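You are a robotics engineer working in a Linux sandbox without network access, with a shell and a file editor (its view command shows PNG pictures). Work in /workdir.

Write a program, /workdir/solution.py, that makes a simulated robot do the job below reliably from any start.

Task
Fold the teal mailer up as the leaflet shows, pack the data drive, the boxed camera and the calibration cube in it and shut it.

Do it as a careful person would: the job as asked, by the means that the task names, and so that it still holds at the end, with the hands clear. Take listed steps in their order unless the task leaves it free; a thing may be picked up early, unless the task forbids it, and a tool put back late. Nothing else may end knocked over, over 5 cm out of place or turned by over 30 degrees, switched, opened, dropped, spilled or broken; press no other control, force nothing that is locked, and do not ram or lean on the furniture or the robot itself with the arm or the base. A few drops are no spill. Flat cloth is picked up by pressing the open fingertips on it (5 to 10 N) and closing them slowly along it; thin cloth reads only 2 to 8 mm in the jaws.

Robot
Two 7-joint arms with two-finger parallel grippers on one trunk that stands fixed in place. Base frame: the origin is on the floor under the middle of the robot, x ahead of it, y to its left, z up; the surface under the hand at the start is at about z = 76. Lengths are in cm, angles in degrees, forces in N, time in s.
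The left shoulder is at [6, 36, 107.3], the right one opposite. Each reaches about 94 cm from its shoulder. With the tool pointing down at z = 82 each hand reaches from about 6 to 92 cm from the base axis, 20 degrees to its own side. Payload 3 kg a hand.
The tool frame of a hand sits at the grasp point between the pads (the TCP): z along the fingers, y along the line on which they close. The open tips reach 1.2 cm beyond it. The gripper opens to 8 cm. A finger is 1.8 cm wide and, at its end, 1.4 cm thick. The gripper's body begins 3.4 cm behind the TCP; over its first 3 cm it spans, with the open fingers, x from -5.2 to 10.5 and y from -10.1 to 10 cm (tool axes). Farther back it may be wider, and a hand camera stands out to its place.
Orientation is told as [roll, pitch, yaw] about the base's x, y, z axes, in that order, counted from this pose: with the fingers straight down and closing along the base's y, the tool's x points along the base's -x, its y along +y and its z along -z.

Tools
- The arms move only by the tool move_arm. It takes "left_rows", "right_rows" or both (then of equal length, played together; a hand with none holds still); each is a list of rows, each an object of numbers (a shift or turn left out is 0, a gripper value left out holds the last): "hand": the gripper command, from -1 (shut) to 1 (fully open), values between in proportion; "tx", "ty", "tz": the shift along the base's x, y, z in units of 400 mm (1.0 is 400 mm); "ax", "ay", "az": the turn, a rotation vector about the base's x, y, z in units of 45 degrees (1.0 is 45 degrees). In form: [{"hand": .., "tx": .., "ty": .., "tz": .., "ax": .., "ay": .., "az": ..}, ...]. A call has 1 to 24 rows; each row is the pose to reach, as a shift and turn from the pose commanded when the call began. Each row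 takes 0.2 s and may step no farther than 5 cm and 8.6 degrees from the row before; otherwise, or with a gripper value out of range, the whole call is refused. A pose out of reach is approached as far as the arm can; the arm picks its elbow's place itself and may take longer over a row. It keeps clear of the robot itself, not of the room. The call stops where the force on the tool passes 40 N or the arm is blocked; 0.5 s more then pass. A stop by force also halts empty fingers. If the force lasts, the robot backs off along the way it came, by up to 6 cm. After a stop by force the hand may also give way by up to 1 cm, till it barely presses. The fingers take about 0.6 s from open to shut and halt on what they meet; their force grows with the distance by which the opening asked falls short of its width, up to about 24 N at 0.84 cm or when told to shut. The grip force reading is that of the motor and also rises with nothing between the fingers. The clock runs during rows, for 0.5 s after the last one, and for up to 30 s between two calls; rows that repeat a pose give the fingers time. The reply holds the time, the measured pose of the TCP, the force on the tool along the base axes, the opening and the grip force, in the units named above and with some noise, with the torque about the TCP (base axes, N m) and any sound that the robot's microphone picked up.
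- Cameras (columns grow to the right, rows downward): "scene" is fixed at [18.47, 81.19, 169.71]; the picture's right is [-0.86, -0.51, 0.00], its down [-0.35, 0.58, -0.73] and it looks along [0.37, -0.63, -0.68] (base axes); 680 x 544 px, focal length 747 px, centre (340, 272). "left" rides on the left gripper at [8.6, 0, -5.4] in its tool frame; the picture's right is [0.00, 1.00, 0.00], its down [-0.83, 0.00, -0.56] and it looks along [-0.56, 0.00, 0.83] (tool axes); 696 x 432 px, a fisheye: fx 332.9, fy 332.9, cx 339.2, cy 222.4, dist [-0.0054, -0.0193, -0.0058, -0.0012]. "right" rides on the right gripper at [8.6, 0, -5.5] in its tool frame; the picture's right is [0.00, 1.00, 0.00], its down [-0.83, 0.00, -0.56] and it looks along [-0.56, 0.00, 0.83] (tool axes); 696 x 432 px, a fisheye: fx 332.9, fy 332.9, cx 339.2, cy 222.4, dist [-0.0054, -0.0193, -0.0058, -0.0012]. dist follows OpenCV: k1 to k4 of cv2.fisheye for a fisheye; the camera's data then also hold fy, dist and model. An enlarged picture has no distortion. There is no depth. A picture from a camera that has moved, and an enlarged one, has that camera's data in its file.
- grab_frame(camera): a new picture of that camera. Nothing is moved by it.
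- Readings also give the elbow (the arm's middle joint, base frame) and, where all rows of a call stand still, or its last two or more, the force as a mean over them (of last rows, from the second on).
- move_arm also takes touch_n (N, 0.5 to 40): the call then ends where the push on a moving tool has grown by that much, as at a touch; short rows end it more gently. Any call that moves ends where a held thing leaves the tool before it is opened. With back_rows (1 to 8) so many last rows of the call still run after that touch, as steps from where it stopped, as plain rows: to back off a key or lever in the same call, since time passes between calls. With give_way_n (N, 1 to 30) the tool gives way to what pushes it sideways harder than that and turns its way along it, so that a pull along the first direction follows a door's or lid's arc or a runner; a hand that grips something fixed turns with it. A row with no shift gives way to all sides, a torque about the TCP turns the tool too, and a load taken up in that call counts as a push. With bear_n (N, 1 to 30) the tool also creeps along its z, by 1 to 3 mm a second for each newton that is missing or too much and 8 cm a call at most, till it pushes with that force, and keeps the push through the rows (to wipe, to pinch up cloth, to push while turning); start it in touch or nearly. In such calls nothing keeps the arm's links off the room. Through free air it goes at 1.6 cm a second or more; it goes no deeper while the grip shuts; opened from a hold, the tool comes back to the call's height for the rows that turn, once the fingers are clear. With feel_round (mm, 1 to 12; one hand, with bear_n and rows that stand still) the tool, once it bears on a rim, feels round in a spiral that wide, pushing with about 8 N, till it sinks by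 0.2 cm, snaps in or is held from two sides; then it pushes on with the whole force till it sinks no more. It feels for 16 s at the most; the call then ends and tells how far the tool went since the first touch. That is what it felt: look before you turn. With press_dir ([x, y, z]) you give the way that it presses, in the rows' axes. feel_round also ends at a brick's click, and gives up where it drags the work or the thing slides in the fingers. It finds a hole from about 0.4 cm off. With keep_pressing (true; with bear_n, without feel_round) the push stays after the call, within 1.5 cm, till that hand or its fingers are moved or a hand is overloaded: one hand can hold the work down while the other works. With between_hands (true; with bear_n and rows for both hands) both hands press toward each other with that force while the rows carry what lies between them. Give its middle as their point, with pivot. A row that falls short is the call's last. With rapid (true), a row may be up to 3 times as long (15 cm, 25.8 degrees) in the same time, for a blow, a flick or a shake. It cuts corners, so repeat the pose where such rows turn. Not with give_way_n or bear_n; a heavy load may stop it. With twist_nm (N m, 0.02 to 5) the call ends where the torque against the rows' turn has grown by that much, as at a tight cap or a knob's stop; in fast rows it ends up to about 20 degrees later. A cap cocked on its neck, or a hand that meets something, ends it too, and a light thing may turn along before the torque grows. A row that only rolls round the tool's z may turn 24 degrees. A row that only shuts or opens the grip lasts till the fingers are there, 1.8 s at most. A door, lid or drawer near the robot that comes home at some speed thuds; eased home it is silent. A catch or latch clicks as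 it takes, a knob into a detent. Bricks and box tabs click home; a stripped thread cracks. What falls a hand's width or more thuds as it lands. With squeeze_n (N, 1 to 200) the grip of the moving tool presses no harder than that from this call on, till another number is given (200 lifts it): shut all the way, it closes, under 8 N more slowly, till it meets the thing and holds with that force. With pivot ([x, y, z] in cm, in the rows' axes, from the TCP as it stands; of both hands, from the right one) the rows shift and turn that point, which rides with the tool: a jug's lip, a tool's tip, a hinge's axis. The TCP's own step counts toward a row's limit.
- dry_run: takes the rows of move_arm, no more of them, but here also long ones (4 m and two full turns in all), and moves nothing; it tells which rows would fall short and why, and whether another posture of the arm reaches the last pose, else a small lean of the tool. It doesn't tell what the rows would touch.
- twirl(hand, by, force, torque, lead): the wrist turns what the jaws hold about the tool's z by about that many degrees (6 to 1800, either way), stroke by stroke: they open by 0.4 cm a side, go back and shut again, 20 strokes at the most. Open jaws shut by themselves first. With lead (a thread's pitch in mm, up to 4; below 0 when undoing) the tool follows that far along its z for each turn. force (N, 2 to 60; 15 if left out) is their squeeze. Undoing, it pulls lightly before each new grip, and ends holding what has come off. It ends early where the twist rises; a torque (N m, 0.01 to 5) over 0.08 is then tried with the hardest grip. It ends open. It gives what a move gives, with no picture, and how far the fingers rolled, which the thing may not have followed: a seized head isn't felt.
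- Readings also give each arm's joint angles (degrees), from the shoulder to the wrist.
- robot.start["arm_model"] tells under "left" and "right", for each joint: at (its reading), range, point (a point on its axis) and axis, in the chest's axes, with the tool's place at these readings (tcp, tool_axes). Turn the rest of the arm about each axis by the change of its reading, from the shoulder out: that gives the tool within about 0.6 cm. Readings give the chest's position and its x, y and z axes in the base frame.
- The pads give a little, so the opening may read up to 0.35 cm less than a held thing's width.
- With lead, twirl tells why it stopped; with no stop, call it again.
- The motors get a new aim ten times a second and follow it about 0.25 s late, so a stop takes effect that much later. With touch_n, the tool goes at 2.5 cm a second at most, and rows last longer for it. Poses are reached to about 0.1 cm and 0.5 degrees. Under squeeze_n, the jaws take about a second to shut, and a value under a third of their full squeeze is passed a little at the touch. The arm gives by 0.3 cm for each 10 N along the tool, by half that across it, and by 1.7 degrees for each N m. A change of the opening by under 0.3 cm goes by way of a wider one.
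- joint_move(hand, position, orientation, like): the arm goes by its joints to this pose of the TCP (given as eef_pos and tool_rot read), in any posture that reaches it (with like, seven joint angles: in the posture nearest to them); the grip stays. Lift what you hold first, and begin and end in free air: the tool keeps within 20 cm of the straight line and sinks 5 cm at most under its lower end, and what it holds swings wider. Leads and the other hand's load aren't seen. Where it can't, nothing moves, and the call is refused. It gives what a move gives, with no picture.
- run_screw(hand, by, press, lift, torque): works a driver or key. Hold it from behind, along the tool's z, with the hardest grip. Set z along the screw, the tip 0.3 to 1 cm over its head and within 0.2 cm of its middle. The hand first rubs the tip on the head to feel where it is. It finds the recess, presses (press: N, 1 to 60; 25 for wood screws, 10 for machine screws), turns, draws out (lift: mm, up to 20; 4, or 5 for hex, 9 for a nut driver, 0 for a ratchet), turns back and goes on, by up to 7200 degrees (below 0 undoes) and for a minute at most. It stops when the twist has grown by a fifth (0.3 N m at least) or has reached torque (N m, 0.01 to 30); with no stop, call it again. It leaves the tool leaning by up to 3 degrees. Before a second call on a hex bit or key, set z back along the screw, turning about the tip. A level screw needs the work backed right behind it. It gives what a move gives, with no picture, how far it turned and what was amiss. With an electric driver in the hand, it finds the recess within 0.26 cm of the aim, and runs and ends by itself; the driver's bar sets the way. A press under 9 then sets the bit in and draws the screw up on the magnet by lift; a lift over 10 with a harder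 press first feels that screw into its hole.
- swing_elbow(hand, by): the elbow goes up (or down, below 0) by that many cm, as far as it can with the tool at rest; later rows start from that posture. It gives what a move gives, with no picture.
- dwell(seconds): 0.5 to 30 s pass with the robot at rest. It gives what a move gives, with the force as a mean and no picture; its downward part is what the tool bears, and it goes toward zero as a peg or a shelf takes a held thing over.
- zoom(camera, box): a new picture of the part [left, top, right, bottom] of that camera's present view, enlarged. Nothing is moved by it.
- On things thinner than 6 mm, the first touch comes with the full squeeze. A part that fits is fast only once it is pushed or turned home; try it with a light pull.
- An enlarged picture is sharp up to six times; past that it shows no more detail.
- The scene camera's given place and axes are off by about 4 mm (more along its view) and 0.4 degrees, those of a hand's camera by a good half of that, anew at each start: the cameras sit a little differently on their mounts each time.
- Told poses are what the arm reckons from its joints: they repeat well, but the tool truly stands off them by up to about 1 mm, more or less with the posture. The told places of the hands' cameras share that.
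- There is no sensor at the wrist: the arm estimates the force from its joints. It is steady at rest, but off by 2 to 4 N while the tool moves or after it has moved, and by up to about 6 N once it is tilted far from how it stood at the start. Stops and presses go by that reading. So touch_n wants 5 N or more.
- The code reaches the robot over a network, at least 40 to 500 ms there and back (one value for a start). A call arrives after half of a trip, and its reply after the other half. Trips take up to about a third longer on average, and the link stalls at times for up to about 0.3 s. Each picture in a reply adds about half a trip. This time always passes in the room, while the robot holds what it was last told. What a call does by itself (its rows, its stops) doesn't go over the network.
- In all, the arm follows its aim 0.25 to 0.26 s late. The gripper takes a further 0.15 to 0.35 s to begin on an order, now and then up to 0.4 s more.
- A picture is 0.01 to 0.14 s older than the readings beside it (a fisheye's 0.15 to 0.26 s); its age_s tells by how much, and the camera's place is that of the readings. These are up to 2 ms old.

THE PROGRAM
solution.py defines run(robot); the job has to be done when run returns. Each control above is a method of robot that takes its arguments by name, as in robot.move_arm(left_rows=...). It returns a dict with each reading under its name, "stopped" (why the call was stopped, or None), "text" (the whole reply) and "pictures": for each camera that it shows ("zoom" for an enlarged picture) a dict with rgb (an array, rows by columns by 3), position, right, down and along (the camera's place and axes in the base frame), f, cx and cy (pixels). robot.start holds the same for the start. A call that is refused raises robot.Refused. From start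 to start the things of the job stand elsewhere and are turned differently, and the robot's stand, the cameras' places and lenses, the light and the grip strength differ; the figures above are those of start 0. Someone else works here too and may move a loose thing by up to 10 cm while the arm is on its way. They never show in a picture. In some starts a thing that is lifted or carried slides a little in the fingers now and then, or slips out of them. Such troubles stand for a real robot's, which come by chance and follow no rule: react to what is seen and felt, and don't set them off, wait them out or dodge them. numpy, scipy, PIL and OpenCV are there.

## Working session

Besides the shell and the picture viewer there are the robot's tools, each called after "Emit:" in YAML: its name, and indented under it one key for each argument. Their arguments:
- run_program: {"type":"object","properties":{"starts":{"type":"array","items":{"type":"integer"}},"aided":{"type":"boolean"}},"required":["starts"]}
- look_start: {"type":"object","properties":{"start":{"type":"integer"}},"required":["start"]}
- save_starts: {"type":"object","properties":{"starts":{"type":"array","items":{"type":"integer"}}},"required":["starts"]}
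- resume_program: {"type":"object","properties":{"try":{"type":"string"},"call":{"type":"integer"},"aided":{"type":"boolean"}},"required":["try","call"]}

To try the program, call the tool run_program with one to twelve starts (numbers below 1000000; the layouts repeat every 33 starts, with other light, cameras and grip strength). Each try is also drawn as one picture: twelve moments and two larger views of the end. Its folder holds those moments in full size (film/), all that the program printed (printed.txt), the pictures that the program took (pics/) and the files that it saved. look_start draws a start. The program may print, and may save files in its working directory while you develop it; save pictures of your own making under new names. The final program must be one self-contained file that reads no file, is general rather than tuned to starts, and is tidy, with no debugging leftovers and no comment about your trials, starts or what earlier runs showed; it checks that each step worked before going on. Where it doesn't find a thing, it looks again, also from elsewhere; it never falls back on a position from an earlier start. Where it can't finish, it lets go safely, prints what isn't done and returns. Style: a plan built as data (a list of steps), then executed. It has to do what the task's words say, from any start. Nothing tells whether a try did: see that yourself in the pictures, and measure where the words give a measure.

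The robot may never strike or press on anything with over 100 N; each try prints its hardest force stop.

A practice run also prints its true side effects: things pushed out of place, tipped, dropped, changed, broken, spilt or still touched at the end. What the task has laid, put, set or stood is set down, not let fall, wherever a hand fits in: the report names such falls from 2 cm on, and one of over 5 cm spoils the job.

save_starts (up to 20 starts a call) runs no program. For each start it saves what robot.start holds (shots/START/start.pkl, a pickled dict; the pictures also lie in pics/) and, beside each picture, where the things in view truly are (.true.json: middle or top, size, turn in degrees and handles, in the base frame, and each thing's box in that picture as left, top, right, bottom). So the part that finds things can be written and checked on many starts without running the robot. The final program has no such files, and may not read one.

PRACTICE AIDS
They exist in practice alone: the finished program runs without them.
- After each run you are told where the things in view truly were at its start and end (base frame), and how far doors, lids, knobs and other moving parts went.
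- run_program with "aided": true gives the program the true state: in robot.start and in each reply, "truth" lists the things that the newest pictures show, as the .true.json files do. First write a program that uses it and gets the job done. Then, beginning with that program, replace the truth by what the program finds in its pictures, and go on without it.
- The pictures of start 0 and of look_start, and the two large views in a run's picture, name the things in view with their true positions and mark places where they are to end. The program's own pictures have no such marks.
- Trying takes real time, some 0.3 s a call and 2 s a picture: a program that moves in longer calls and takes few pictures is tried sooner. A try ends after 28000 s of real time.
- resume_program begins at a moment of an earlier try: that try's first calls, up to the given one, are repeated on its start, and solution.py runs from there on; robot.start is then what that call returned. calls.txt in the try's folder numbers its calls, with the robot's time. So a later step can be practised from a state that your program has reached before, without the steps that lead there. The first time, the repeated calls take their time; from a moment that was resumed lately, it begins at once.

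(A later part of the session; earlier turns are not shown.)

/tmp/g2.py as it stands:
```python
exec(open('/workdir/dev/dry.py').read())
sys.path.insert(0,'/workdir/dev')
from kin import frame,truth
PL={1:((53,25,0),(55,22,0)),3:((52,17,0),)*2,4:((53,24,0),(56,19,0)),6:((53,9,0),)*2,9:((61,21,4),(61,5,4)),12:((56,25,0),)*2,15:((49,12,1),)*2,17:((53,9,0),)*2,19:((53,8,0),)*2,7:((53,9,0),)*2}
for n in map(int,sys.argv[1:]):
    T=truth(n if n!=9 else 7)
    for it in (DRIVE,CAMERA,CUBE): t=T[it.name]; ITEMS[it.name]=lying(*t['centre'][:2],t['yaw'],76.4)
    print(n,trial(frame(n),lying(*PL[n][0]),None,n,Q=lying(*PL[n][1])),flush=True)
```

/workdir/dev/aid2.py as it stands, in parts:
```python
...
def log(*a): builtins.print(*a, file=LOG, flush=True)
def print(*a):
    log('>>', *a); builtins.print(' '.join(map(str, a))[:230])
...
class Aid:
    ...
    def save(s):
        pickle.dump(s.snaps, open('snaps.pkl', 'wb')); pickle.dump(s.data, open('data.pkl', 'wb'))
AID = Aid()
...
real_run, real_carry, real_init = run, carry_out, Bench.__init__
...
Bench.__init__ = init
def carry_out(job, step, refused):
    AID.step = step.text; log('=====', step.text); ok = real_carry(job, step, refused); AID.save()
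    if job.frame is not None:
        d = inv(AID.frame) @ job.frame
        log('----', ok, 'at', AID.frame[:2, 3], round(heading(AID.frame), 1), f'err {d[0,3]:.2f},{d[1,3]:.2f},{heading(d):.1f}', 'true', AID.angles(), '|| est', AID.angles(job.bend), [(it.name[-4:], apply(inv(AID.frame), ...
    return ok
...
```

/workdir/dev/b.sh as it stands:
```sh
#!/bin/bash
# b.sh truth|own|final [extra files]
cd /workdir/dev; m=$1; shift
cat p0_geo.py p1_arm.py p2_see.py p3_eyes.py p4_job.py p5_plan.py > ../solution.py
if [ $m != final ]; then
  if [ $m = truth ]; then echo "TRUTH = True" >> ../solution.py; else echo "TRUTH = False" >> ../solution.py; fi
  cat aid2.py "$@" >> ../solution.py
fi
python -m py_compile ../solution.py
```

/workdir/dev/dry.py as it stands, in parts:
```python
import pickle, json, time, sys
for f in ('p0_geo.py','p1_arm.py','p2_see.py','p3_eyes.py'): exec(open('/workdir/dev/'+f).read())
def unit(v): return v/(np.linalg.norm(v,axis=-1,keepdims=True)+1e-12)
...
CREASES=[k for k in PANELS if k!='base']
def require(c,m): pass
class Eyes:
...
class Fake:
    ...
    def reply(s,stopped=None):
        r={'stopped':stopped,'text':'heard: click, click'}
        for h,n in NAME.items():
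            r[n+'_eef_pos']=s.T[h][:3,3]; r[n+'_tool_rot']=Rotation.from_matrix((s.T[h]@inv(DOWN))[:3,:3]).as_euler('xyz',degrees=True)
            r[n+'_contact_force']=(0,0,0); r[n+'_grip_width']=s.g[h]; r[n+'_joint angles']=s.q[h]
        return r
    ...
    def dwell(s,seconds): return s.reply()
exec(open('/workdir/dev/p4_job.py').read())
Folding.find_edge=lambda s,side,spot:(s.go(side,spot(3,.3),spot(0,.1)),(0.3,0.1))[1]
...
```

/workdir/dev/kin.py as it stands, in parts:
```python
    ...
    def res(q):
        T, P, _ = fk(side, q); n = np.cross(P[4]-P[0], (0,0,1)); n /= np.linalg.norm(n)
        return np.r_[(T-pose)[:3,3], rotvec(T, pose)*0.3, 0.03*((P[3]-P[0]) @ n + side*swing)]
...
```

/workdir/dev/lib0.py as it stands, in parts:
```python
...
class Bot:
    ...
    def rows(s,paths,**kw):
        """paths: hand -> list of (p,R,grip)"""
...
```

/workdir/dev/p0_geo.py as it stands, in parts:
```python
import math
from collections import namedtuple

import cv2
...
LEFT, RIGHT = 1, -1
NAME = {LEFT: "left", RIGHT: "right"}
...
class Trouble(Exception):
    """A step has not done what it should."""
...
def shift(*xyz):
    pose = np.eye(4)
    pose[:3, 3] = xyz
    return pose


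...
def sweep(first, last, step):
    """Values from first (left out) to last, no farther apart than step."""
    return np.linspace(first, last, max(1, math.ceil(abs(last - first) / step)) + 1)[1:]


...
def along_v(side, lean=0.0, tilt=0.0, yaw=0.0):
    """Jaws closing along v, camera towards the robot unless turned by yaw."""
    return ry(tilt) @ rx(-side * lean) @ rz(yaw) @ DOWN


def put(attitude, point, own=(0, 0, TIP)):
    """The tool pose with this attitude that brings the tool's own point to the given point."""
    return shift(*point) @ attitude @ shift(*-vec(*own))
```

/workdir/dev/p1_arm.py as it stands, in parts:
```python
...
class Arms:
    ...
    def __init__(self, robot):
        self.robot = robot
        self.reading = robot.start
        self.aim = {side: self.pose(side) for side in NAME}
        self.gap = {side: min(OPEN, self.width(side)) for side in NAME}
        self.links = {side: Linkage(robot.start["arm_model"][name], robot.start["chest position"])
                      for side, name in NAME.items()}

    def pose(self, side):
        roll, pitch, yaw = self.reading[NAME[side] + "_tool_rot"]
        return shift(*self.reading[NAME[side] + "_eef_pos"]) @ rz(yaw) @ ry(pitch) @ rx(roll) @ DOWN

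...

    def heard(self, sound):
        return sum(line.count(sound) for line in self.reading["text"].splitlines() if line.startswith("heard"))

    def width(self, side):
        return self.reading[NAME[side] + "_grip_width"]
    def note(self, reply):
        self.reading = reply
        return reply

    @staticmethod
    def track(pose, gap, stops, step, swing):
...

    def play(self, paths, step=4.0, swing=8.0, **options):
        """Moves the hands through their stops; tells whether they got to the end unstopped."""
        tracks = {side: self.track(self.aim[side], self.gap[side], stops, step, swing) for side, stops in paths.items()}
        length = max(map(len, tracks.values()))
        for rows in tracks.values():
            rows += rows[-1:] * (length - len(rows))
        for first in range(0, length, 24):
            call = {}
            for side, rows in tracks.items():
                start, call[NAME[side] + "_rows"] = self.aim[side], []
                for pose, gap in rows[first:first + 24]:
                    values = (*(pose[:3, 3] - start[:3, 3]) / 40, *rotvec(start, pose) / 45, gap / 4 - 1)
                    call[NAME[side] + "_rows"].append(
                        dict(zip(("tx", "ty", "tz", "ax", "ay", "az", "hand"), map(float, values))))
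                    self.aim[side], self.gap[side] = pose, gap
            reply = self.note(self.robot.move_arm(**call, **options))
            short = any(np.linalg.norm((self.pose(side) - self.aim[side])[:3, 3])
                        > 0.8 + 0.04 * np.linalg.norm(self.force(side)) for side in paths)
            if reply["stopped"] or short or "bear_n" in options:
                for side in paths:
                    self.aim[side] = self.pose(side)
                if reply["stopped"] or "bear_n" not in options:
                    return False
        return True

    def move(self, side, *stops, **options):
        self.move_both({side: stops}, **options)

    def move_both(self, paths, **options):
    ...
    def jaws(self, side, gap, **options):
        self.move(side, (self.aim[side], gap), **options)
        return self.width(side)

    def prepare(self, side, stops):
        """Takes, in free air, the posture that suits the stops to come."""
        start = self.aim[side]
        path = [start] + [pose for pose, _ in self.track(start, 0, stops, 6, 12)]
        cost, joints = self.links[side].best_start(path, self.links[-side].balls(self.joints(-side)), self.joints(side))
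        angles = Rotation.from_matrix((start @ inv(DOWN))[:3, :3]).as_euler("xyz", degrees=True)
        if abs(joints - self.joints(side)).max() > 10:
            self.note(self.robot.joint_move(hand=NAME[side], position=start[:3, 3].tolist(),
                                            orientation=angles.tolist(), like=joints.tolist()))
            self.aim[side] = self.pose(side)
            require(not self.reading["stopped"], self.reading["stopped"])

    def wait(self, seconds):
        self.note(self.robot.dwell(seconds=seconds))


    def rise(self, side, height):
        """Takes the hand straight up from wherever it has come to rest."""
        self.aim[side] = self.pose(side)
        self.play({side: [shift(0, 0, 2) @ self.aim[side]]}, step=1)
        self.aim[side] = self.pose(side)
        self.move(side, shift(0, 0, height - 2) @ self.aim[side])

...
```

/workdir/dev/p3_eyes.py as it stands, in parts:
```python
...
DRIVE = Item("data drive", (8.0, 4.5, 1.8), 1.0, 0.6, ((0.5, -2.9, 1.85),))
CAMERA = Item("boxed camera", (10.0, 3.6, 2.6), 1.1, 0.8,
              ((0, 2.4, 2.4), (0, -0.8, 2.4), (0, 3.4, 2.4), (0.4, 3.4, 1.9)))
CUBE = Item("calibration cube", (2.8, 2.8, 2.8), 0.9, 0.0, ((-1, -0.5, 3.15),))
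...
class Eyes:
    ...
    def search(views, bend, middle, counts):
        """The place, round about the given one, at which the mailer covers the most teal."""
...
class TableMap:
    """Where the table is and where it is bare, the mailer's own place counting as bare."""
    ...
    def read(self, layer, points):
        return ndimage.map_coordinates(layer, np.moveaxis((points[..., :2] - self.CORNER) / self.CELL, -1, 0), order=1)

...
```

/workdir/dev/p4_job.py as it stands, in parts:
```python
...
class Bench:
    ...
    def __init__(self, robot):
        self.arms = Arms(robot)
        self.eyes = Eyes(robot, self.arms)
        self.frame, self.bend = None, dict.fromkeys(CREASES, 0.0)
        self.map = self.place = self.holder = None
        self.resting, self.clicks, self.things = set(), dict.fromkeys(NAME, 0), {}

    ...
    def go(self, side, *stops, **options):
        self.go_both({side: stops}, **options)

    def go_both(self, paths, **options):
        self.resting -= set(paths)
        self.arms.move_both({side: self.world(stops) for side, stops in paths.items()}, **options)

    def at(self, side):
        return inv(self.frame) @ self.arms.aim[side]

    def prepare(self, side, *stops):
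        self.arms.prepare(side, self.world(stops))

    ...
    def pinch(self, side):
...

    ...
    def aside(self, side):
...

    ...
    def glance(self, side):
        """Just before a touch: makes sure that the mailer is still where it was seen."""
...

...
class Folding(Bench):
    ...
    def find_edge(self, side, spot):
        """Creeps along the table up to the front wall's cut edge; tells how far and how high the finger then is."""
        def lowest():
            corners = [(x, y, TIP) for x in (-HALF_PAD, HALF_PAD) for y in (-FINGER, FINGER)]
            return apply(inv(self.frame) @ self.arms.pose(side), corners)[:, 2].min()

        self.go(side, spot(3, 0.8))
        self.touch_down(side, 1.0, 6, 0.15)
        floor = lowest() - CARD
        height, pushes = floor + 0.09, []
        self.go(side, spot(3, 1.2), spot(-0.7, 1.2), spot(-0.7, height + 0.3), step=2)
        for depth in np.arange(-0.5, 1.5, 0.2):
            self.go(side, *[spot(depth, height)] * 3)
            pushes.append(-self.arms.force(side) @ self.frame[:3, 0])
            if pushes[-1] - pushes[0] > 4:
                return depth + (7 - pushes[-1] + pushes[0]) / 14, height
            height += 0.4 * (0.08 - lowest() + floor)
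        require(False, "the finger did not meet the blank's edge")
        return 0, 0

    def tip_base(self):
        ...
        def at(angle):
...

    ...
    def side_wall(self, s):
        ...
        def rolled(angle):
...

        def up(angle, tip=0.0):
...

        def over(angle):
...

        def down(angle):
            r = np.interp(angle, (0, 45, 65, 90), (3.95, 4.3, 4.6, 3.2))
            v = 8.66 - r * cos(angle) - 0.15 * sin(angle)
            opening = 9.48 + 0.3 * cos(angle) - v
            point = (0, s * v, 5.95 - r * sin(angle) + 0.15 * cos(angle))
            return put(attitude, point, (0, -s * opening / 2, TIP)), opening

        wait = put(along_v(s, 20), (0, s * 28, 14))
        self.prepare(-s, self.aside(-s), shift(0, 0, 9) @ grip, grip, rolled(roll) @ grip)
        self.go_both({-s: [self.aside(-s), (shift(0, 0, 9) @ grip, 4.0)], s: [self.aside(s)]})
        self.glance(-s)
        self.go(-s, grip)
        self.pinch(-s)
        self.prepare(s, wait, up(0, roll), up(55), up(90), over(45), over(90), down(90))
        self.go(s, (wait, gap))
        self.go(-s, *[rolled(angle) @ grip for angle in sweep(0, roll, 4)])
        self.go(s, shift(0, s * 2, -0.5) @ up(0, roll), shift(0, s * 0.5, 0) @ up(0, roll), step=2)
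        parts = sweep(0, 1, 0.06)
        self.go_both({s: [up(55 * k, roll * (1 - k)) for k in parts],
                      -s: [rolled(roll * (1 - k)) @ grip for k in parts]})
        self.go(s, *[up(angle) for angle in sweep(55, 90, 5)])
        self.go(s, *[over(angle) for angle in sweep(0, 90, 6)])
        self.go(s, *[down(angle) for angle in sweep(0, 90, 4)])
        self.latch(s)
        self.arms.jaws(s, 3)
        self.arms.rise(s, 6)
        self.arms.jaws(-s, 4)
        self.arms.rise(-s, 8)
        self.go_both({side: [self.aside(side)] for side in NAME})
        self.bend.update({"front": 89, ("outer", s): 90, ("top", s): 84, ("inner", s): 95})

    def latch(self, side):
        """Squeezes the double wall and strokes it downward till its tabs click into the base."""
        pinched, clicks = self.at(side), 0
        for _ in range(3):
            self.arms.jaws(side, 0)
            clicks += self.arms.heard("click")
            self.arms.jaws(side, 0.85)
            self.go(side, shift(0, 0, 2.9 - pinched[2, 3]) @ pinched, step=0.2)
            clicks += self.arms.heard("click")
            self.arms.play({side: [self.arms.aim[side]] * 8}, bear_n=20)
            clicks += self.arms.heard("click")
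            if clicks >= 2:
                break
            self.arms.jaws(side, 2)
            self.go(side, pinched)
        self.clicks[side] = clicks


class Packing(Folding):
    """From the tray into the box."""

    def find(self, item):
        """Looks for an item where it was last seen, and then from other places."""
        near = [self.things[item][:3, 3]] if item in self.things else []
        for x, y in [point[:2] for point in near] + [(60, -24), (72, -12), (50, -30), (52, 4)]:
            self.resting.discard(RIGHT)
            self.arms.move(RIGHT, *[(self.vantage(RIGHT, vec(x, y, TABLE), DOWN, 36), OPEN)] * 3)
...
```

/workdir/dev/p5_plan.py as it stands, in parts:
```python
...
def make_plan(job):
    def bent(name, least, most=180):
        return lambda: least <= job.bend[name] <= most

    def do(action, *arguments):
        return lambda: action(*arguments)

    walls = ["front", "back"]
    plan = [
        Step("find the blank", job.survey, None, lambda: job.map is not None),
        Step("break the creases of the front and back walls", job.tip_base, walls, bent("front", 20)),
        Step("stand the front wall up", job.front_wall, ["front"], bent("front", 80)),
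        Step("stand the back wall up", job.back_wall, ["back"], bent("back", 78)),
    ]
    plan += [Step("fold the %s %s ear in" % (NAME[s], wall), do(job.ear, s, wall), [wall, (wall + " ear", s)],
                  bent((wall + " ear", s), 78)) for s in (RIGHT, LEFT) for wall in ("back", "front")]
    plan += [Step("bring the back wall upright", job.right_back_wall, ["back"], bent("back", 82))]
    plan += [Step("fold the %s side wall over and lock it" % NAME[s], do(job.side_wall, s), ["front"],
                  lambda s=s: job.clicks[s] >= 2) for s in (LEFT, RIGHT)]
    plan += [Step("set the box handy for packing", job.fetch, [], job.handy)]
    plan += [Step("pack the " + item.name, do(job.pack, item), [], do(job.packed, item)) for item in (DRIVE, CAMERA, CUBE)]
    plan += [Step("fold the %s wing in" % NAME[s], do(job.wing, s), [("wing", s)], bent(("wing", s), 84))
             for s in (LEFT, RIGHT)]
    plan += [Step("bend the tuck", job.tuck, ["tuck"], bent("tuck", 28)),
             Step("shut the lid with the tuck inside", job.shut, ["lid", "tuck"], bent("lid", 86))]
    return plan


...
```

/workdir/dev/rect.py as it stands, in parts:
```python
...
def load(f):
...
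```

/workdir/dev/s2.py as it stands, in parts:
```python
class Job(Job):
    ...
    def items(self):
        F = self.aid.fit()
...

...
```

```bash
cd /workdir/dev; python - <<'EOF'
import re
p=open('p0_geo.py').read()
p=p.replace("import math\n","import math\nimport re\n")
open('p0_geo.py','w').write(p)

p=open('p1_arm.py').read()
p=p.replace('''        self.reading = robot.start
        self.aim =''','''        self.reading, self.clicks = robot.start, 0
        self.aim =''')
p=p.replace('''    def heard(self, sound):
        return sum(line.count(sound) for line in self.reading["text"].splitlines() if line.startswith("heard"))

''','')
p=p.replace('''        self.reading = reply
        return reply
''','''        self.reading = reply
        self.clicks += sum(line.count("click") for line in reply["text"].splitlines() if line.startswith("heard"))
        return reply
''')
p=p.replace('''    def play(self, paths, step=4.0, swing=8.0, **options):''','''    def play(self, paths, step=4.0, swing=8.0, patience=3, **options):''')
p=p.replace('''                    self.aim[side] = self.pose(side)
                if reply["stopped"] or "bear_n" not in options:
''','''                    self.aim[side] = self.pose(side)
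                sprung = re.search(r"row (\\d+) \\((\\w+) hand\\): the held thing left", reply["stopped"] or "")
                if sprung and patience and self.gap[LEFT if sprung[2] == "left" else RIGHT] > 0:
                    # Card that was only being pushed has snapped off the fingers: go on.
                    rest = {side: rows[first + int(sprung[1]) - 1:] for side, rows in tracks.items()}
                    return self.play(rest, step, swing, patience - 1, **options)
                if reply["stopped"] or "bear_n" not in options:
''')
p=p.replace("        cost, joints = self.links","        _, joints = self.links")
p=p.replace("        self.note(self.robot.dwell(seconds=seconds))\n\n\n","        self.note(self.robot.dwell(seconds=seconds))\n\n")
open('p1_arm.py','w').write(p)

p=open('p4_job.py').read()
p=p.replace("        self.resting, self.clicks, self.things = set(), dict.fromkeys(NAME, 0), {}","        self.resting, self.things, self.clicks_before = set(), {}, {}")
p=p.replace('''        require(False, "the finger did not meet the blank's edge")
        return 0, 0
''','''        raise Trouble("the finger did not meet the blank's edge")
''')
old=p[p.index("        wait = put(along_v(s, 20), (0, s * 28, 14))"):p.index("class Packing")]
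new='''        wait = put(along_v(s, 20), (0, s * 28, 14))
        self.clicks_before.setdefault(s, self.arms.clicks)
        self.prepare(-s, self.aside(-s), shift(0, 0, 9) @ grip, grip, rolled(roll) @ grip)
        self.go_both({-s: [self.aside(-s), (shift(0, 0, 9) @ grip, 4.0)], s: [self.aside(s)]})
        self.glance(-s)
        self.go(-s, grip)
        self.pinch(-s)
        self.prepare(s, wait, up(0, roll), up(55), up(90), over(45), over(90), down(90))
        self.go(s, (wait, gap))
        if self.doubled(s):
            self.go(s, (shift(0, 0, 6) @ down(90)[0], 2.5), down(90)[0])
        else:
            self.go(-s, *[rolled(angle) @ grip for angle in sweep(0, roll, 4)])
            self.go(s, shift(0, s * 2, -0.5) @ up(0, roll), shift(0, s * 0.5, 0) @ up(0, roll), step=2)
            parts = sweep(0, 1, 0.06)
            self.go_both({s: [up(55 * k, roll * (1 - k)) for k in parts],
                          -s: [rolled(roll * (1 - k)) @ grip for k in parts]})
            self.go(s, *[up(angle) for angle in sweep(55, 90, 5)])
            self.go(s, *[over(angle) for angle in sweep(0, 90, 6)])
            self.go(s, *[down(angle) for angle in sweep(0, 90, 4)])
        self.latch(s)
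        self.arms.jaws(-s, 4)
        self.arms.rise(-s, 8)
        self.go_both({side: [self.aside(side)] for side in NAME})
        self.bend.update({"front": 89, ("outer", s): 90, ("top", s): 86, ("inner", s): 94,
                          ("front ear", s): 90, ("back ear", s): 90})

    def latch(self, side):
        """Squeezes the double wall and strokes it downward till its tabs click into the base."""
        pinched = self.at(side)
        for _ in range(3):
            self.go(side, pinched)
            self.arms.jaws(side, 0)
            self.arms.jaws(side, 0.85)
            self.go(side, shift(0, 0, 2.9 - pinched[2, 3]) @ pinched, step=0.2)
            self.arms.play({side: [self.arms.aim[side]] * 8}, bear_n=20)
            self.arms.jaws(side, 3)
            self.arms.rise(side, 2)
            if self.clicked(side):
                break
        self.go(side, shift(0, 0, 5) @ pinched)

    def clicked(self, side):
        return self.arms.clicks >= self.clicks_before.get(side, math.inf) + 2

    def doubled(self, side):
        """Whether this side wall was last seen upright, with its inner half down."""
        return self.bend["outer", side] > 80 and self.bend["top", side] + self.bend["inner", side] > 168


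'''
p=p.replace(old,new)
open('p4_job.py','w').write(p)

p=open('p5_plan.py').read()
p=p.replace("lambda s=s: job.clicks[s] >= 2)","lambda s=s: job.clicked(s) and job.doubled(s))")
open('p5_plan.py','w').write(p)

p=open('aid2.py').read()
p=p.replace('''def carry_out(job, step, refused):
    AID.step = step.text; log('=====', step.text); ok = real_carry(job, step, refused); AID.save()
''','''RESUME = None
STATES = {}
def plain(k): return k.name if isinstance(k, Item) else k
def carry_out(job, step, refused):
    global RESUME
    if RESUME:
        if step.text != RESUME['step']: return True
        R, RESUME = RESUME, None
        job.frame, job.bend, job.place, job.holder, job.resting, job.clicks_before = R['job']
        job.things = {it: R['things'][it.name] for it in (DRIVE, CAMERA, CUBE) if it.name in R['things']}
        job.map = TableMap.__new__(TableMap); job.map.__dict__.update(R['map'])
        job.eyes.__dict__.update(R['eyes']); job.arms.aim, job.arms.gap, job.arms.clicks = R['arms']
        AID.T, AID.ang, AID.frame, AID.n = R['aid']; job.arms.reading = {**R['reading'], **job.arms.reading}
    if job.map is not None:
        import copy
        STATES[step.text] = copy.deepcopy(dict(step=step.text, job=(job.frame, job.bend, job.place, job.holder, job.resting, job.clicks_before), things={k.name: v for k, v in job.things.items()},
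            map={k: v.astype(np.float16).astype(np.float32) for k, v in vars(job.map).items()}, eyes={k: v for k, v in vars(job.eyes).items() if k not in ('robot', 'arms')}, arms=(job.arms.aim, job.arms.gap, job.arms.clicks), aid=(AID.T, AID.ang, AID.frame, AID.n),
            reading={k: v for k, v in job.arms.reading.items() if k not in ('pictures', 'truth')}))
        pickle.dump(STATES, open('states.pkl', 'wb'))
    AID.step = step.text; log('=====', step.text); ok = real_carry(job, step, refused); AID.save()
''')
open('aid2.py','w').write(p)
open('mkres.py','w').write('''import sys,pickle,zlib,base64
S=pickle.load(open(sys.argv[1]+'/states.pkl','rb')); k=[k for k in S if sys.argv[2] in k][0]; R=S[k]
open('/tmp/res.py','w').write('import zlib, base64\\nRESUME = pickle.loads(zlib.decompress(base64.b64decode(%r)))\\n'%base64.b64encode(zlib.compress(pickle.dumps(R),9)).decode())
print(k,'call',R['aid'][3])
''')
EOF
sed -i 's/def require(c,m): pass/def require(c,m): pass/' dry.py; ./b.sh truth; OMP_NUM_THREADS=1 python /tmp/g2.py 6; grep -n "def pack" -A22 p4_job.py | head -5
```

```text
6  tipl:lim0.8 ebRr:miss18.2 pcr:lim1.0
463:    def pack(self, item):
464-        self.unhold()
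465-        self.go(LEFT, self.aside(LEFT))
466-        grip, tilt = self.pick(item)
467-        attitude, picked = along_v(RIGHT, 0, -tilt), self.at(RIGHT)
```

Emit:
run_program:
  starts: [1,6,15]
  aided: true

```text
start 1: the program ran to its end; ended at 510 s after 256 calls; force stops 1, the hardest at 46 N; side effects: none; picture: runs/061_start1/film.png
truly, at the start (base frame, cm): teal mailer middle [46.5, 27.2, 76.1], turned -121.0 degrees; data drive middle [60.1, -10.7, 77.3], turned -10.0 degrees; teal mailer inside top [46.8, 27.0, 76.3], turned -121.0 degrees; boxed camera middle [60.8, -3.2, 77.7], turned -3.0 degrees; calibration cube middle [59.4, -17.7, 77.8], turned 6.0 degrees; toy eggplant middle [72.2, -19.7, 77.6], turned -81.0 degrees; post tray middle [60.1, -10.7, 76.6], turned -6.0 degrees; toy carrot middle [78.6, -27.9, 78.0], turned -20.0 degrees; teal mailer back wall middle [53.9, 22.8, 76.1], turned to -0.0 degrees (shut 90.0, open 0.0); toy lemon middle [78.4, -37.8, 78.5], turned -10.0 degrees; teal mailer right outer wall middle [40.2, 16.7, 76.1], turned to -0.0 degrees (shut 90.0, open 0.0); teal mailer front wall middle [39.2, 31.6, 76.1], turned to 0.0 degrees (shut 90.0, open 0.0); teal mailer right back ear middle [47.9, 13.0, 76.1], turned to 0.0 degrees (shut 90.0, open 0.0); small screwdriver middle [88.6, -15.3, 76.7], turned -43.0 degrees; teal mailer right wall top middle [38.6, 13.9, 76.1], turned to 0.0 degrees (shut 90.0, open 0.0); teal mailer right front ear middle [33.4, 21.6, 76.1], turned to -0.0 degrees (shut 90.0, open 0.0)
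truly, at the end (base frame, cm): teal mailer middle [49.1, 21.0, 76.1], turned -92.0 degrees; data drive middle [50.1, 17.6, 77.2], turned 1.0 degrees; teal mailer inside top [49.5, 21.0, 76.3], turned -92.0 degrees; boxed camera middle [59.5, 19.3, 77.3], turned 50.0 degrees; calibration cube middle [59.5, -17.7, 77.8], turned 6.0 degrees; teal mailer tuck flap middle [56.2, 20.8, 95.4], turned to 0.8 degrees (shut 90.0, open 0.0); teal mailer right lid wing middle [55.2, 10.5, 87.5], turned to 0.6 degrees (shut 90.0, open 0.0); teal mailer left lid wing middle [55.9, 31.1, 87.5], turned to 0.8 degrees (shut 90.0, open 0.0); teal mailer lid middle [55.6, 20.8, 87.4], turned to -0.6 degrees (shut 90.0, open 0.0); teal mailer right wall top middle [48.8, 12.0, 82.0], turned to 83.1 degrees (shut 90.0, open 0.0); teal mailer left wall top middle [49.4, 30.0, 82.0], turned to 85.5 degrees (shut 90.0, open 0.0); teal mailer right back ear middle [52.1, 11.9, 79.1], turned to 89.5 degrees (shut 90.0, open 0.0); teal mailer right inner wall middle [48.8, 12.4, 79.2], turned to 96.1 degrees (shut 90.0, open 0.0); teal mailer left back ear middle [52.8, 29.9, 79.1], turned to 89.5 degrees (shut 90.0, open 0.0); teal mailer right outer wall middle [48.8, 11.7, 79.1], turned to 89.5 degrees (shut 90.0, open 0.0); teal mailer left inner wall middle [49.4, 29.7, 79.2], turned to 93.8 degrees (shut 90.0, open 0.0)
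truly, parts that move: teal mailer back wall turns from 90 (shut) to 0 (open) degrees: -0 at the start, -0 to 148.2 on the way, 86.1 at the end; teal mailer right outer wall turns from 90 (shut) to 0 (open) degrees: -0 at the start, -0 to 90.4 on the way, 89.5 at the end; teal mailer front wall turns from 90 (shut) to 0 (open) degrees: 0 at the start, 0 to 142.5 on the way, 89.1 at the end; teal mailer right back ear turns from 90 (shut) to 0 (open) degrees: 0 at the start, -27.8 to 152.6 on the way, 89.5 at the end; teal mailer right wall top turns from 90 (shut) to 0 (open) degrees: 0 at the start, -0.4 to 83.1 on the way, 83.1 at the end; teal mailer right front ear turns from 90 (shut) to 0 (open) degrees: -0 at the start, -12.7 to 159.1 on the way, 89.5 at the end; teal mailer right lid wing turns from 90 (shut) to 0 (open) degrees: 0 at the start, 0 to 1.3 on the way, 0.6 at the end; teal mailer right inner wall turns from 90 (shut) to 0 (open) degrees: 0 at the start, 0 to 109.6 on the way, 96.1 at the end
pack the boxed camera: stopped in row 7 (right hand): the force on the tool passed its limit at 46 N (the readings are from after the stop); the commanded pose is now the measured one
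Not done: pack the boxed camera; pack the calibration cube; fold the left wing in; fold the right wing in; bend the tuck; shut the lid with the tuck inside

start 6: the program ran to its end; ended at 183 s after 97 calls; force stops 2, the hardest at 40 N; side effects: none; picture: runs/061_start6/film.png
truly, at the start (base frame, cm): teal mailer middle [43.4, 12.4, 76.1], turned -85.0 degrees; data drive middle [53.1, -28.2, 77.3], turned 97.0 degrees; teal mailer inside top [43.8, 12.4, 76.3], turned -85.0 degrees; boxed camera middle [45.7, -29.7, 77.7], turned 104.0 degrees; calibration cube middle [59.9, -26.9, 77.8], turned 113.0 degrees; post tray middle [53.1, -28.2, 76.6], turned 101.0 degrees; toy eggplant middle [72.2, -34.7, 77.6], turned -81.0 degrees; teal mailer back wall middle [52.0, 13.1, 76.1], turned to -0.0 degrees (shut 90.0, open 0.0); toy carrot middle [78.6, -42.9, 78.0], turned -20.0 degrees; teal mailer lid middle [60.3, 13.7, 76.1], turned to -0.0 degrees (shut 90.0, open 0.0); teal mailer right back ear middle [52.8, 1.6, 76.1], turned to 0.0 degrees (shut 90.0, open 0.0); teal mailer left back ear middle [50.9, 24.5, 76.1], turned to 0.0 degrees (shut 90.0, open 0.0); teal mailer right lid wing middle [61.3, 3.5, 76.1], turned to 0.0 degrees (shut 90.0, open 0.0); teal mailer left lid wing middle [59.6, 24.0, 76.1], turned to 0.0 degrees (shut 90.0, open 0.0); toy lemon middle [78.4, -52.8, 78.5], turned -10.0 degrees; teal mailer right outer wall middle [44.4, 0.2, 76.1], turned to -0.0 degrees (shut 90.0, open 0.0)
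truly, at the end (base frame, cm): teal mailer middle [55.9, 9.3, 76.2], turned -93.0 degrees; data drive middle [53.1, -28.2, 77.3], turned 97.0 degrees; teal mailer inside top [56.3, 9.3, 76.3], turned -93.0 degrees; boxed camera middle [45.7, -29.7, 77.7], turned 104.0 degrees; calibration cube middle [59.9, -26.9, 77.8], turned 113.0 degrees; teal mailer right lid wing middle [71.3, -1.7, 81.2], turned to 0.4 degrees (shut 90.0, open 0.0); teal mailer left lid wing middle [72.2, 18.9, 81.2], turned to 0.1 degrees (shut 90.0, open 0.0); teal mailer right front ear middle [49.5, -1.9, 78.9], turned to -1.0 degrees (shut 90.0, open 0.0); teal mailer left front ear middle [50.5, 21.0, 78.9], turned to -1.0 degrees (shut 90.0, open 0.0); teal mailer right back ear middle [63.5, -2.5, 77.4], turned to 0.2 degrees (shut 90.0, open 0.0); teal mailer left back ear middle [64.5, 20.4, 77.4], turned to 0.1 degrees (shut 90.0, open 0.0); teal mailer lid middle [71.7, 8.6, 81.1], turned to -0.5 degrees (shut 90.0, open 0.0); teal mailer tuck flap middle [78.9, 8.3, 84.6], turned to 0.1 degrees (shut 90.0, open 0.0); teal mailer front wall middle [50.0, 9.6, 79.0], turned to 84.8 degrees (shut 90.0, open 0.0); teal mailer right outer wall middle [55.4, -2.9, 76.2], turned to 0.0 degrees (shut 90.0, open 0.0); teal mailer left outer wall middle [56.5, 21.5, 76.2], turned to 0.1 degrees (shut 90.0, open 0.0)
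truly, parts that move: teal mailer back wall turns from 90 (shut) to 0 (open) degrees: -0 at the start, -0 to 64.1 on the way, 26.4 at the end; teal mailer lid turns from 90 (shut) to 0 (open) degrees: -0 at the start, -0.5 to 0.4 on the way, -0.5 at the end; teal mailer right back ear turns from 90 (shut) to 0 (open) degrees: 0 at the start, 0 to 0.2 on the way, 0.2 at the end; teal mailer left back ear turns from 90 (shut) to 0 (open) degrees: 0 at the start, 0 to 0.1 on the way, 0.1 at the end; teal mailer right lid wing turns from 90 (shut) to 0 (open) degrees: 0 at the start, 0 to 0.5 on the way, 0.4 at the end; teal mailer left lid wing turns from 90 (shut) to 0 (open) degrees: 0 at the start, 0 to 0.1 on the way, 0.1 at the end; teal mailer right outer wall turns from 90 (shut) to 0 (open) degrees: -0 at the start, -0 to 2.3 on the way, 0 at the end; teal mailer right inner wall turns from 90 (shut) to 0 (open) degrees: 0 at the start, -0.3 to 0.4 on the way, 0.1 at the end
stand the back wall up: stopped in row 4 (left hand): the force on the tool passed its limit at 40 N (the readings are from after the stop); the commanded pose is now the measured one
stand the back wall up: stopped in row 4 (left hand): the force on the tool passed its limit at 40 N (the readings are from after the stop); the commanded pose is now the measured one
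Not done: stand the back wall up; fold the right back ear in; fold the right front ear in; fold the left back ear in; fold the left front ear in; bring the back wall upright; fold the left side wall over and lock it; fold the righ

start 15: the program ran to its end; ended at 663 s after 323 calls; force stops 0; side effects: none; picture: runs/061_start15/film.png
truly, at the start (base frame, cm): teal mailer middle [48.9, 12.0, 76.1], turned -89.0 degrees; data drive middle [53.2, -29.2, 77.3], turned 45.0 degrees; teal mailer inside top [49.3, 12.0, 76.3], turned -89.0 degrees; boxed camera middle [47.6, -24.2, 77.7], turned 52.0 degrees; calibration cube middle [58.4, -33.8, 77.8], turned 61.0 degrees; post tray middle [53.2, -29.2, 76.6], turned 49.0 degrees; teal mailer back wall middle [57.5, 12.2, 76.1], turned to -0.0 degrees (shut 90.0, open 0.0); teal mailer right back ear middle [57.6, 0.7, 76.1], turned to 0.0 degrees (shut 90.0, open 0.0); teal mailer right outer wall middle [49.2, -0.2, 76.1], turned to -0.0 degrees (shut 90.0, open 0.0); teal mailer front wall middle [40.4, 11.8, 76.1], turned to 0.0 degrees (shut 90.0, open 0.0); teal mailer lid middle [65.9, 12.4, 76.1], turned to -0.0 degrees (shut 90.0, open 0.0); teal mailer right wall top middle [49.3, -3.4, 76.1], turned to 0.0 degrees (shut 90.0, open 0.0); teal mailer left back ear middle [57.1, 23.7, 76.1], turned to 0.0 degrees (shut 90.0, open 0.0); teal mailer left outer wall middle [48.7, 24.3, 76.1], turned to -0.0 degrees (shut 90.0, open 0.0); teal mailer right front ear middle [40.8, 0.4, 76.1], turned to -0.0 degrees (shut 90.0, open 0.0); teal mailer right lid wing middle [66.2, 2.1, 76.1], turned to 0.0 degrees (shut 90.0, open 0.0)
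truly, at the end (base frame, cm): teal mailer right wall top middle [51.8, 3.0, 82.0], turned to 87.5 degrees (shut 90.0, open 0.0); teal mailer left wall top middle [51.5, 21.0, 82.0], turned to 87.5 degrees (shut 90.0, open 0.0); teal mailer lid middle [51.7, 12.0, 81.7], turned to 91.1 degrees (shut 90.0, open 0.0); teal mailer right lid wing middle [51.8, 3.8, 79.6], turned to 90.6 degrees (shut 90.0, open 0.0); teal mailer left lid wing middle [51.5, 20.2, 79.6], turned to 90.9 degrees (shut 90.0, open 0.0); teal mailer right inner wall middle [51.8, 3.4, 79.1], turned to 91.8 degrees (shut 90.0, open 0.0); teal mailer right outer wall middle [51.8, 2.7, 79.1], turned to 89.5 degrees (shut 90.0, open 0.0); teal mailer left inner wall middle [51.5, 20.6, 79.1], turned to 91.8 degrees (shut 90.0, open 0.0); teal mailer left outer wall middle [51.5, 21.4, 79.1], turned to 89.5 degrees (shut 90.0, open 0.0); teal mailer back wall middle [57.2, 12.1, 79.1], turned to 91.3 degrees (shut 90.0, open 0.0); teal mailer tuck flap middle [46.3, 11.9, 78.9], turned to 88.4 degrees (shut 90.0, open 0.0); teal mailer front wall middle [45.9, 11.9, 79.0], turned to 88.1 degrees (shut 90.0, open 0.0); mailer leaflet middle [88.3, 8.5, 89.3], turned -81.0 degrees
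truly, parts that move: teal mailer back wall turns from 90 (shut) to 0 (open) degrees: -0 at the start, -0 to 148.4 on the way, 91.3 at the end; teal mailer right back ear turns from 90 (shut) to 0 (open) degrees: 0 at the start, -28.5 to 153.3 on the way, 89.5 at the end; teal mailer right outer wall turns from 90 (shut) to 0 (open) degrees: -0 at the start, -0 to 90.5 on the way, 89.5 at the end; teal mailer front wall turns from 90 (shut) to 0 (open) degrees: 0 at the start, 0 to 143.3 on the way, 88.1 at the end; teal mailer lid turns from 90 (shut) to 0 (open) degrees: -0 at the start, -2.1 to 91.1 on the way, 91.1 at the end; teal mailer right wall top turns from 90 (shut) to 0 (open) degrees: 0 at the start, -0.4 to 88 on the way, 87.5 at the end; teal mailer left back ear turns from 90 (shut) to 0 (open) degrees: 0 at the start, -13.7 to 158.1 on the way, 89.6 at the end; teal mailer left outer wall turns from 90 (shut) to 0 (open) degrees: -0 at the start, -0 to 90.5 on the way, 89.5 at the end
The mailer is folded, packed and shut.
```

```bash
cd /workdir/runs; ls | tail -3; for r in $(ls | tail -3); do echo $r; grep -E '^(----|>>)' $r/log.txt | cut -c1-250 | sed 's/|| est.*\[(/[(/'; done
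```

```text
061_start1
061_start15
061_start6
061_start1
---- True at [46.48 27.2 ] -30.7 err -0.05,-0.06,-0.1 true  || est  []
---- True at [48.75 21.2 ] -1.5 err 0.00,0.00,0.0 true F?49 B?30 || est F=49 B=30 []
---- True at [49.55 21.23] -3.3 err 0.00,0.00,0.0 true F=84 B=29 || est F=84 B=29 []
---- True at [49.06 21.31] -1.8 err 0.00,0.00,-0.0 true F=83 B=88 Rbe=-13 || est F=83 B=88 Rbe=-13 []
---- True at [49.05 21.19] -2.1 err 0.00,0.00,-0.0 true F=82 B=77 Lbe=-13 Rbe?152 || est F=82 B=77 Lbe=-13 Rbe=152 []
---- True at [49.15 21.19] -2.1 err 0.00,0.00,-0.0 true F=80 B=77 Lbe=-13 Rfe?159 Rbe?89 || est F=80 B=77 Lbe=-13 Rfe=159 Rbe=89 []
---- True at [49.16 21.21] -1.8 err -0.00,0.00,-0.0 true F=80 B=75 Lbe?158 Rfe=93 Rbe=89 || est F=80 B=75 Lbe=158 Rfe=93 Rbe=89 []
---- True at [49.32 21.24] -2.3 err 0.00,0.00,-0.0 true F=80 B=75 Lfe?161 Lbe?92 Rfe=93 Rbe=89 || est F=80 B=75 Lfe=161 Lbe=92 Rfe=93 Rbe=89 []
---- True at [49.32 21.24] -2.3 err 0.00,0.00,-0.0 true F=80 B=88 Lfe?161 Lbe?92 Rfe=93 Rbe=89 || est F=80 B=88 Lfe=161 Lbe=92 Rfe=93 Rbe=89 []
---- True at [49.2 21.2] -2.0 err -0.00,0.00,-0.0 true F?88 B?86 Lfe=90 Lbe=90 Lo=90 Lt=86 Li=94 Rfe=92 Rbe=89 Ro?6 || est F=88 B=86 Lfe=90 Lbe=90 Lo=90 Lt=86 Li=94 Rfe=92 Rbe=89 Ro=6 []
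---- True at [49.2 21.1] -2.0 err 0.00,-0.00,-0.0 true F?88 B?86 Lfe?90 Lbe=90 Lo=90 Lt=86 Li=94 Rfe?90 Rbe=90 Ro?90 Rt=83 Ri=96 || est F=88 B=86 Lfe=90 Lbe=90 Lo=90 Lt=86 Li=94 Rfe=90 Rbe=90 Ro=90 Rt=83 Ri=96 []
---- True at [49.2 21.1] -2.0 err 0.00,-0.00,-0.0 true F?88 B?86 Lfe?90 Lbe=90 Lo=90 Lt=86 Li=94 Rfe?90 Rbe=90 Ro?90 Rt=83 Ri=96 || est F=88 B=86 Lfe=90 Lbe=90 Lo=90 Lt=86 Li=94 Rfe=90 Rbe=90 Ro=90 Rt=83 Ri=96 []
---- True at [49.2 21.1] -2.0 err 0.00,-0.00,-0.0 true F?88 B?86 Lfe?90 Lbe=90 Lo?90 Lt=86 Li=94 Rfe?90 Rbe=90 Ro=90 Rt=83 Ri=96 [('rive', [0.4, -3.0, 0.3], 0)]
>> pack the boxed camera: stopped in row 7 (right hand): the force on the tool passed its limit at 46 N (the readings are from after the stop); the commanded pose is now the measured one
---- False at [49.1 21. ] -2.0 err -0.00,0.00,-0.0 true F?89 B?86 Lfe?90 Lbe=90 Lo?90 Lt=86 Li=94 Rfe?90 Rbe=90 Ro=90 Rt=83 Ri=96 [('rive', [1.1, -3.4, 0.3], 3), ('mera'
>> Not done: pack the boxed camera; pack the calibration cube; fold the left wing in; fold the right wing in; bend the tuck; shut the lid with the tuck inside
061_start15
---- True at [48.92 12.03] 1.3 err -0.16,0.17,-0.2 true  || est  []
---- True at [51.  12.1] 2.0 err -0.00,-0.00,0.0 true F=48 B?29 || est F=48 B=29 []
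---- True at [51.74 12.41] -0.2 err 0.00,0.00,0.0 true F=85 B=28 || est F=85 B=28 []
---- True at [51.44 12.34] 0.5 err -0.00,0.00,-0.0 true F=83 B=88 Rbe=-14 || est F=83 B=88 Rbe=-14 []
---- True at [51.46 12.26] 0.5 err -0.00,0.00,-0.0 true F=82 B=77 Lbe=-14 Rbe?153 || est F=82 B=77 Lbe=-14 Rbe=153 []
---- True at [51.54 12.26] 0.6 err 0.00,0.00,0.0 true F=81 B=77 Lbe=-14 Rfe?159 Rbe?90 || est F=81 B=77 Lbe=-14 Rfe=159 Rbe=90 []
---- True at [51.45 12.31] 1.0 err 0.00,0.00,-0.0 true F=82 B=75 Lbe?158 Rfe=93 Rbe=90 || est F=82 B=75 Lbe=158 Rfe=93 Rbe=90 []
---- True at [51.66 12.31] 0.2 err 0.00,0.00,-0.0 true F=79 B=75 Lfe?160 Lbe?92 Rfe=93 Rbe=89 || est F=79 B=75 Lfe=160 Lbe=92 Rfe=93 Rbe=89 []
---- True at [51.64 12.34] 0.3 err -0.00,-0.00,-0.0 true F=79 B=89 Lfe?160 Lbe?92 Rfe=93 Rbe=89 || est F=79 B=89 Lfe=160 Lbe=92 Rfe=93 Rbe=89 []
---- True at [51.5 12.2] 1.0 err 0.00,0.00,-0.0 true F?88 B?86 Lfe=90 Lbe=90 Lo=90 Lt=88 Li=92 Rfe=93 Rbe=89 Ro?6 || est F=88 B=86 Lfe=90 Lbe=90 Lo=90 Lt=88 Li=92 Rfe=93 Rbe=89 Ro=6 []
---- True at [51.5 12.2] 1.0 err 0.00,0.00,-0.0 true F?88 B?86 Lfe?90 Lbe=90 Lo?90 Lt=88 Li=92 Rfe?90 Rbe=90 Ro=90 Rt=88 Ri=92 || est F=88 B=86 Lfe=90 Lbe=90 Lo=90 Lt=88 Li=92 Rfe=90 Rbe=90 Ro=90 Rt=88 Ri=92 []
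---- True at [51.5 12.2] 1.0 err 0.00,0.00,-0.0 true F?88 B?86 Lfe?90 Lbe=90 Lo?90 Lt=88 Li=92 Rfe?90 Rbe=90 Ro=90 Rt=88 Ri=92 || est F=88 B=86 Lfe=90 Lbe=90 Lo=90 Lt=88 Li=92 Rfe=90 Rbe=90 Ro=90 Rt=88 Ri=92 []
---- True at [51.5 12.2] 1.0 err 0.00,0.00,-0.0 true F?88 B?86 Lfe?90 Lbe=90 Lo?90 Lt=88 Li=92 Rfe?90 Rbe=90 Ro=90 Rt=88 Ri=92 [('rive', [0.6, -3.0, 0.3], 0)]
---- True at [51.5 12.2] 1.0 err 0.00,0.00,-0.0 true F?88 B?86 Lfe?90 Lbe=90 Lo?90 Lt=88 Li=92 Rfe?90 Rbe=90 Ro=90 Rt=88 Ri=92 [('rive', [0.7, -4.7, 0.3], 0), ('mera', [
---- True at [51.5 12.2] 1.0 err 0.00,0.00,-0.0 true F?88 B?86 Lfe?90 Lbe=90 Lo?90 Lt=88 Li=92 Rfe?90 Rbe=90 Ro=90 Rt=88 Ri=92 [('rive', [0.7, -4.7, 0.3], 0), ('mera', [
---- True at [51.6 12.2] 1.0 err 0.00,0.00,-0.0 true F?88 B?86 Lfe?90 Lbe=90 Lw=91 Lo?90 Lt=88 Li=92 Rfe?90 Rbe=90 Ro=90 Rt=88 Ri=92 [('rive', [0.7, -4.8, 0.3], 0)
---- True at [51.6 12.2] 1.0 err 0.00,0.00,-0.0 true F?88 B?86 Lfe?90 Lbe=90 Lw=91 Lo=90 Lt=88 Li=92 Rfe?90 Rbe=90 Rw=91 Ro?90 Rt=88 Ri=92 [('rive', [0.6, -4
---- True at [51.75 12.19] 1.0 err 0.00,0.00,-0.0 true F=88 B=86 T=39 Lfe=90 Lbe=90 Lw=91 Lo=90 Lt=88 Li=92 Rfe?90 Rbe?90 Rw?91 Ro?90 Rt?88 Ri=92 [('riv
---- True at [51.65 12.  ] 0.9 err 0.00,0.00,-0.0 true F?88 B?91 Lid=91 T?88 Lfe?90 Lbe=90 Lw=91 Lo=90 Lt=88 Li=92 Rfe?90 Rbe=90 Rw=91 Ro=90 Rt=88 Ri=92 || est F=88 B=91 Lid=91 T=88 Lfe=90 Lbe=90 Lw=91 Lo=90 Lt=88 Li=92 Rfe=90 Rbe=90 Rw=91 Ro=90 Rt=8
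>> The mailer is folded, packed and shut.
061_start6
---- True at [43.45 12.37] 4.6 err 0.09,0.02,-0.1 true  || est  []
---- True at [55.   9.1] 0.0 err 0.00,0.00,0.0 true F=49 B?30 || est F=49 B=30 []
---- True at [55.93  9.31] -2.6 err 0.00,0.00,0.0 true F=85 B=29 || est F=85 B=29 []
>> stand the back wall up: stopped in row 4 (left hand): the force on the tool passed its limit at 40 N (the readings are from after the stop); the commanded pose is now the measured one
>> stand the back wall up: stopped in row 4 (left hand): the force on the tool passed its limit at 40 N (the readings are from after the stop); the commanded pose is now the measured one
---- False at [55.91  9.32] -2.5 err -0.00,0.00,0.0 true F=85 B?26 || est F=85 B=26 []
>> Not done: stand the back wall up; fold the right back ear in; fold the right front ear in; fold the left back ear in; fold the left front ear in; bring the back wall upright; fold the left side wall over and lock it; fold the right side wall over 
```

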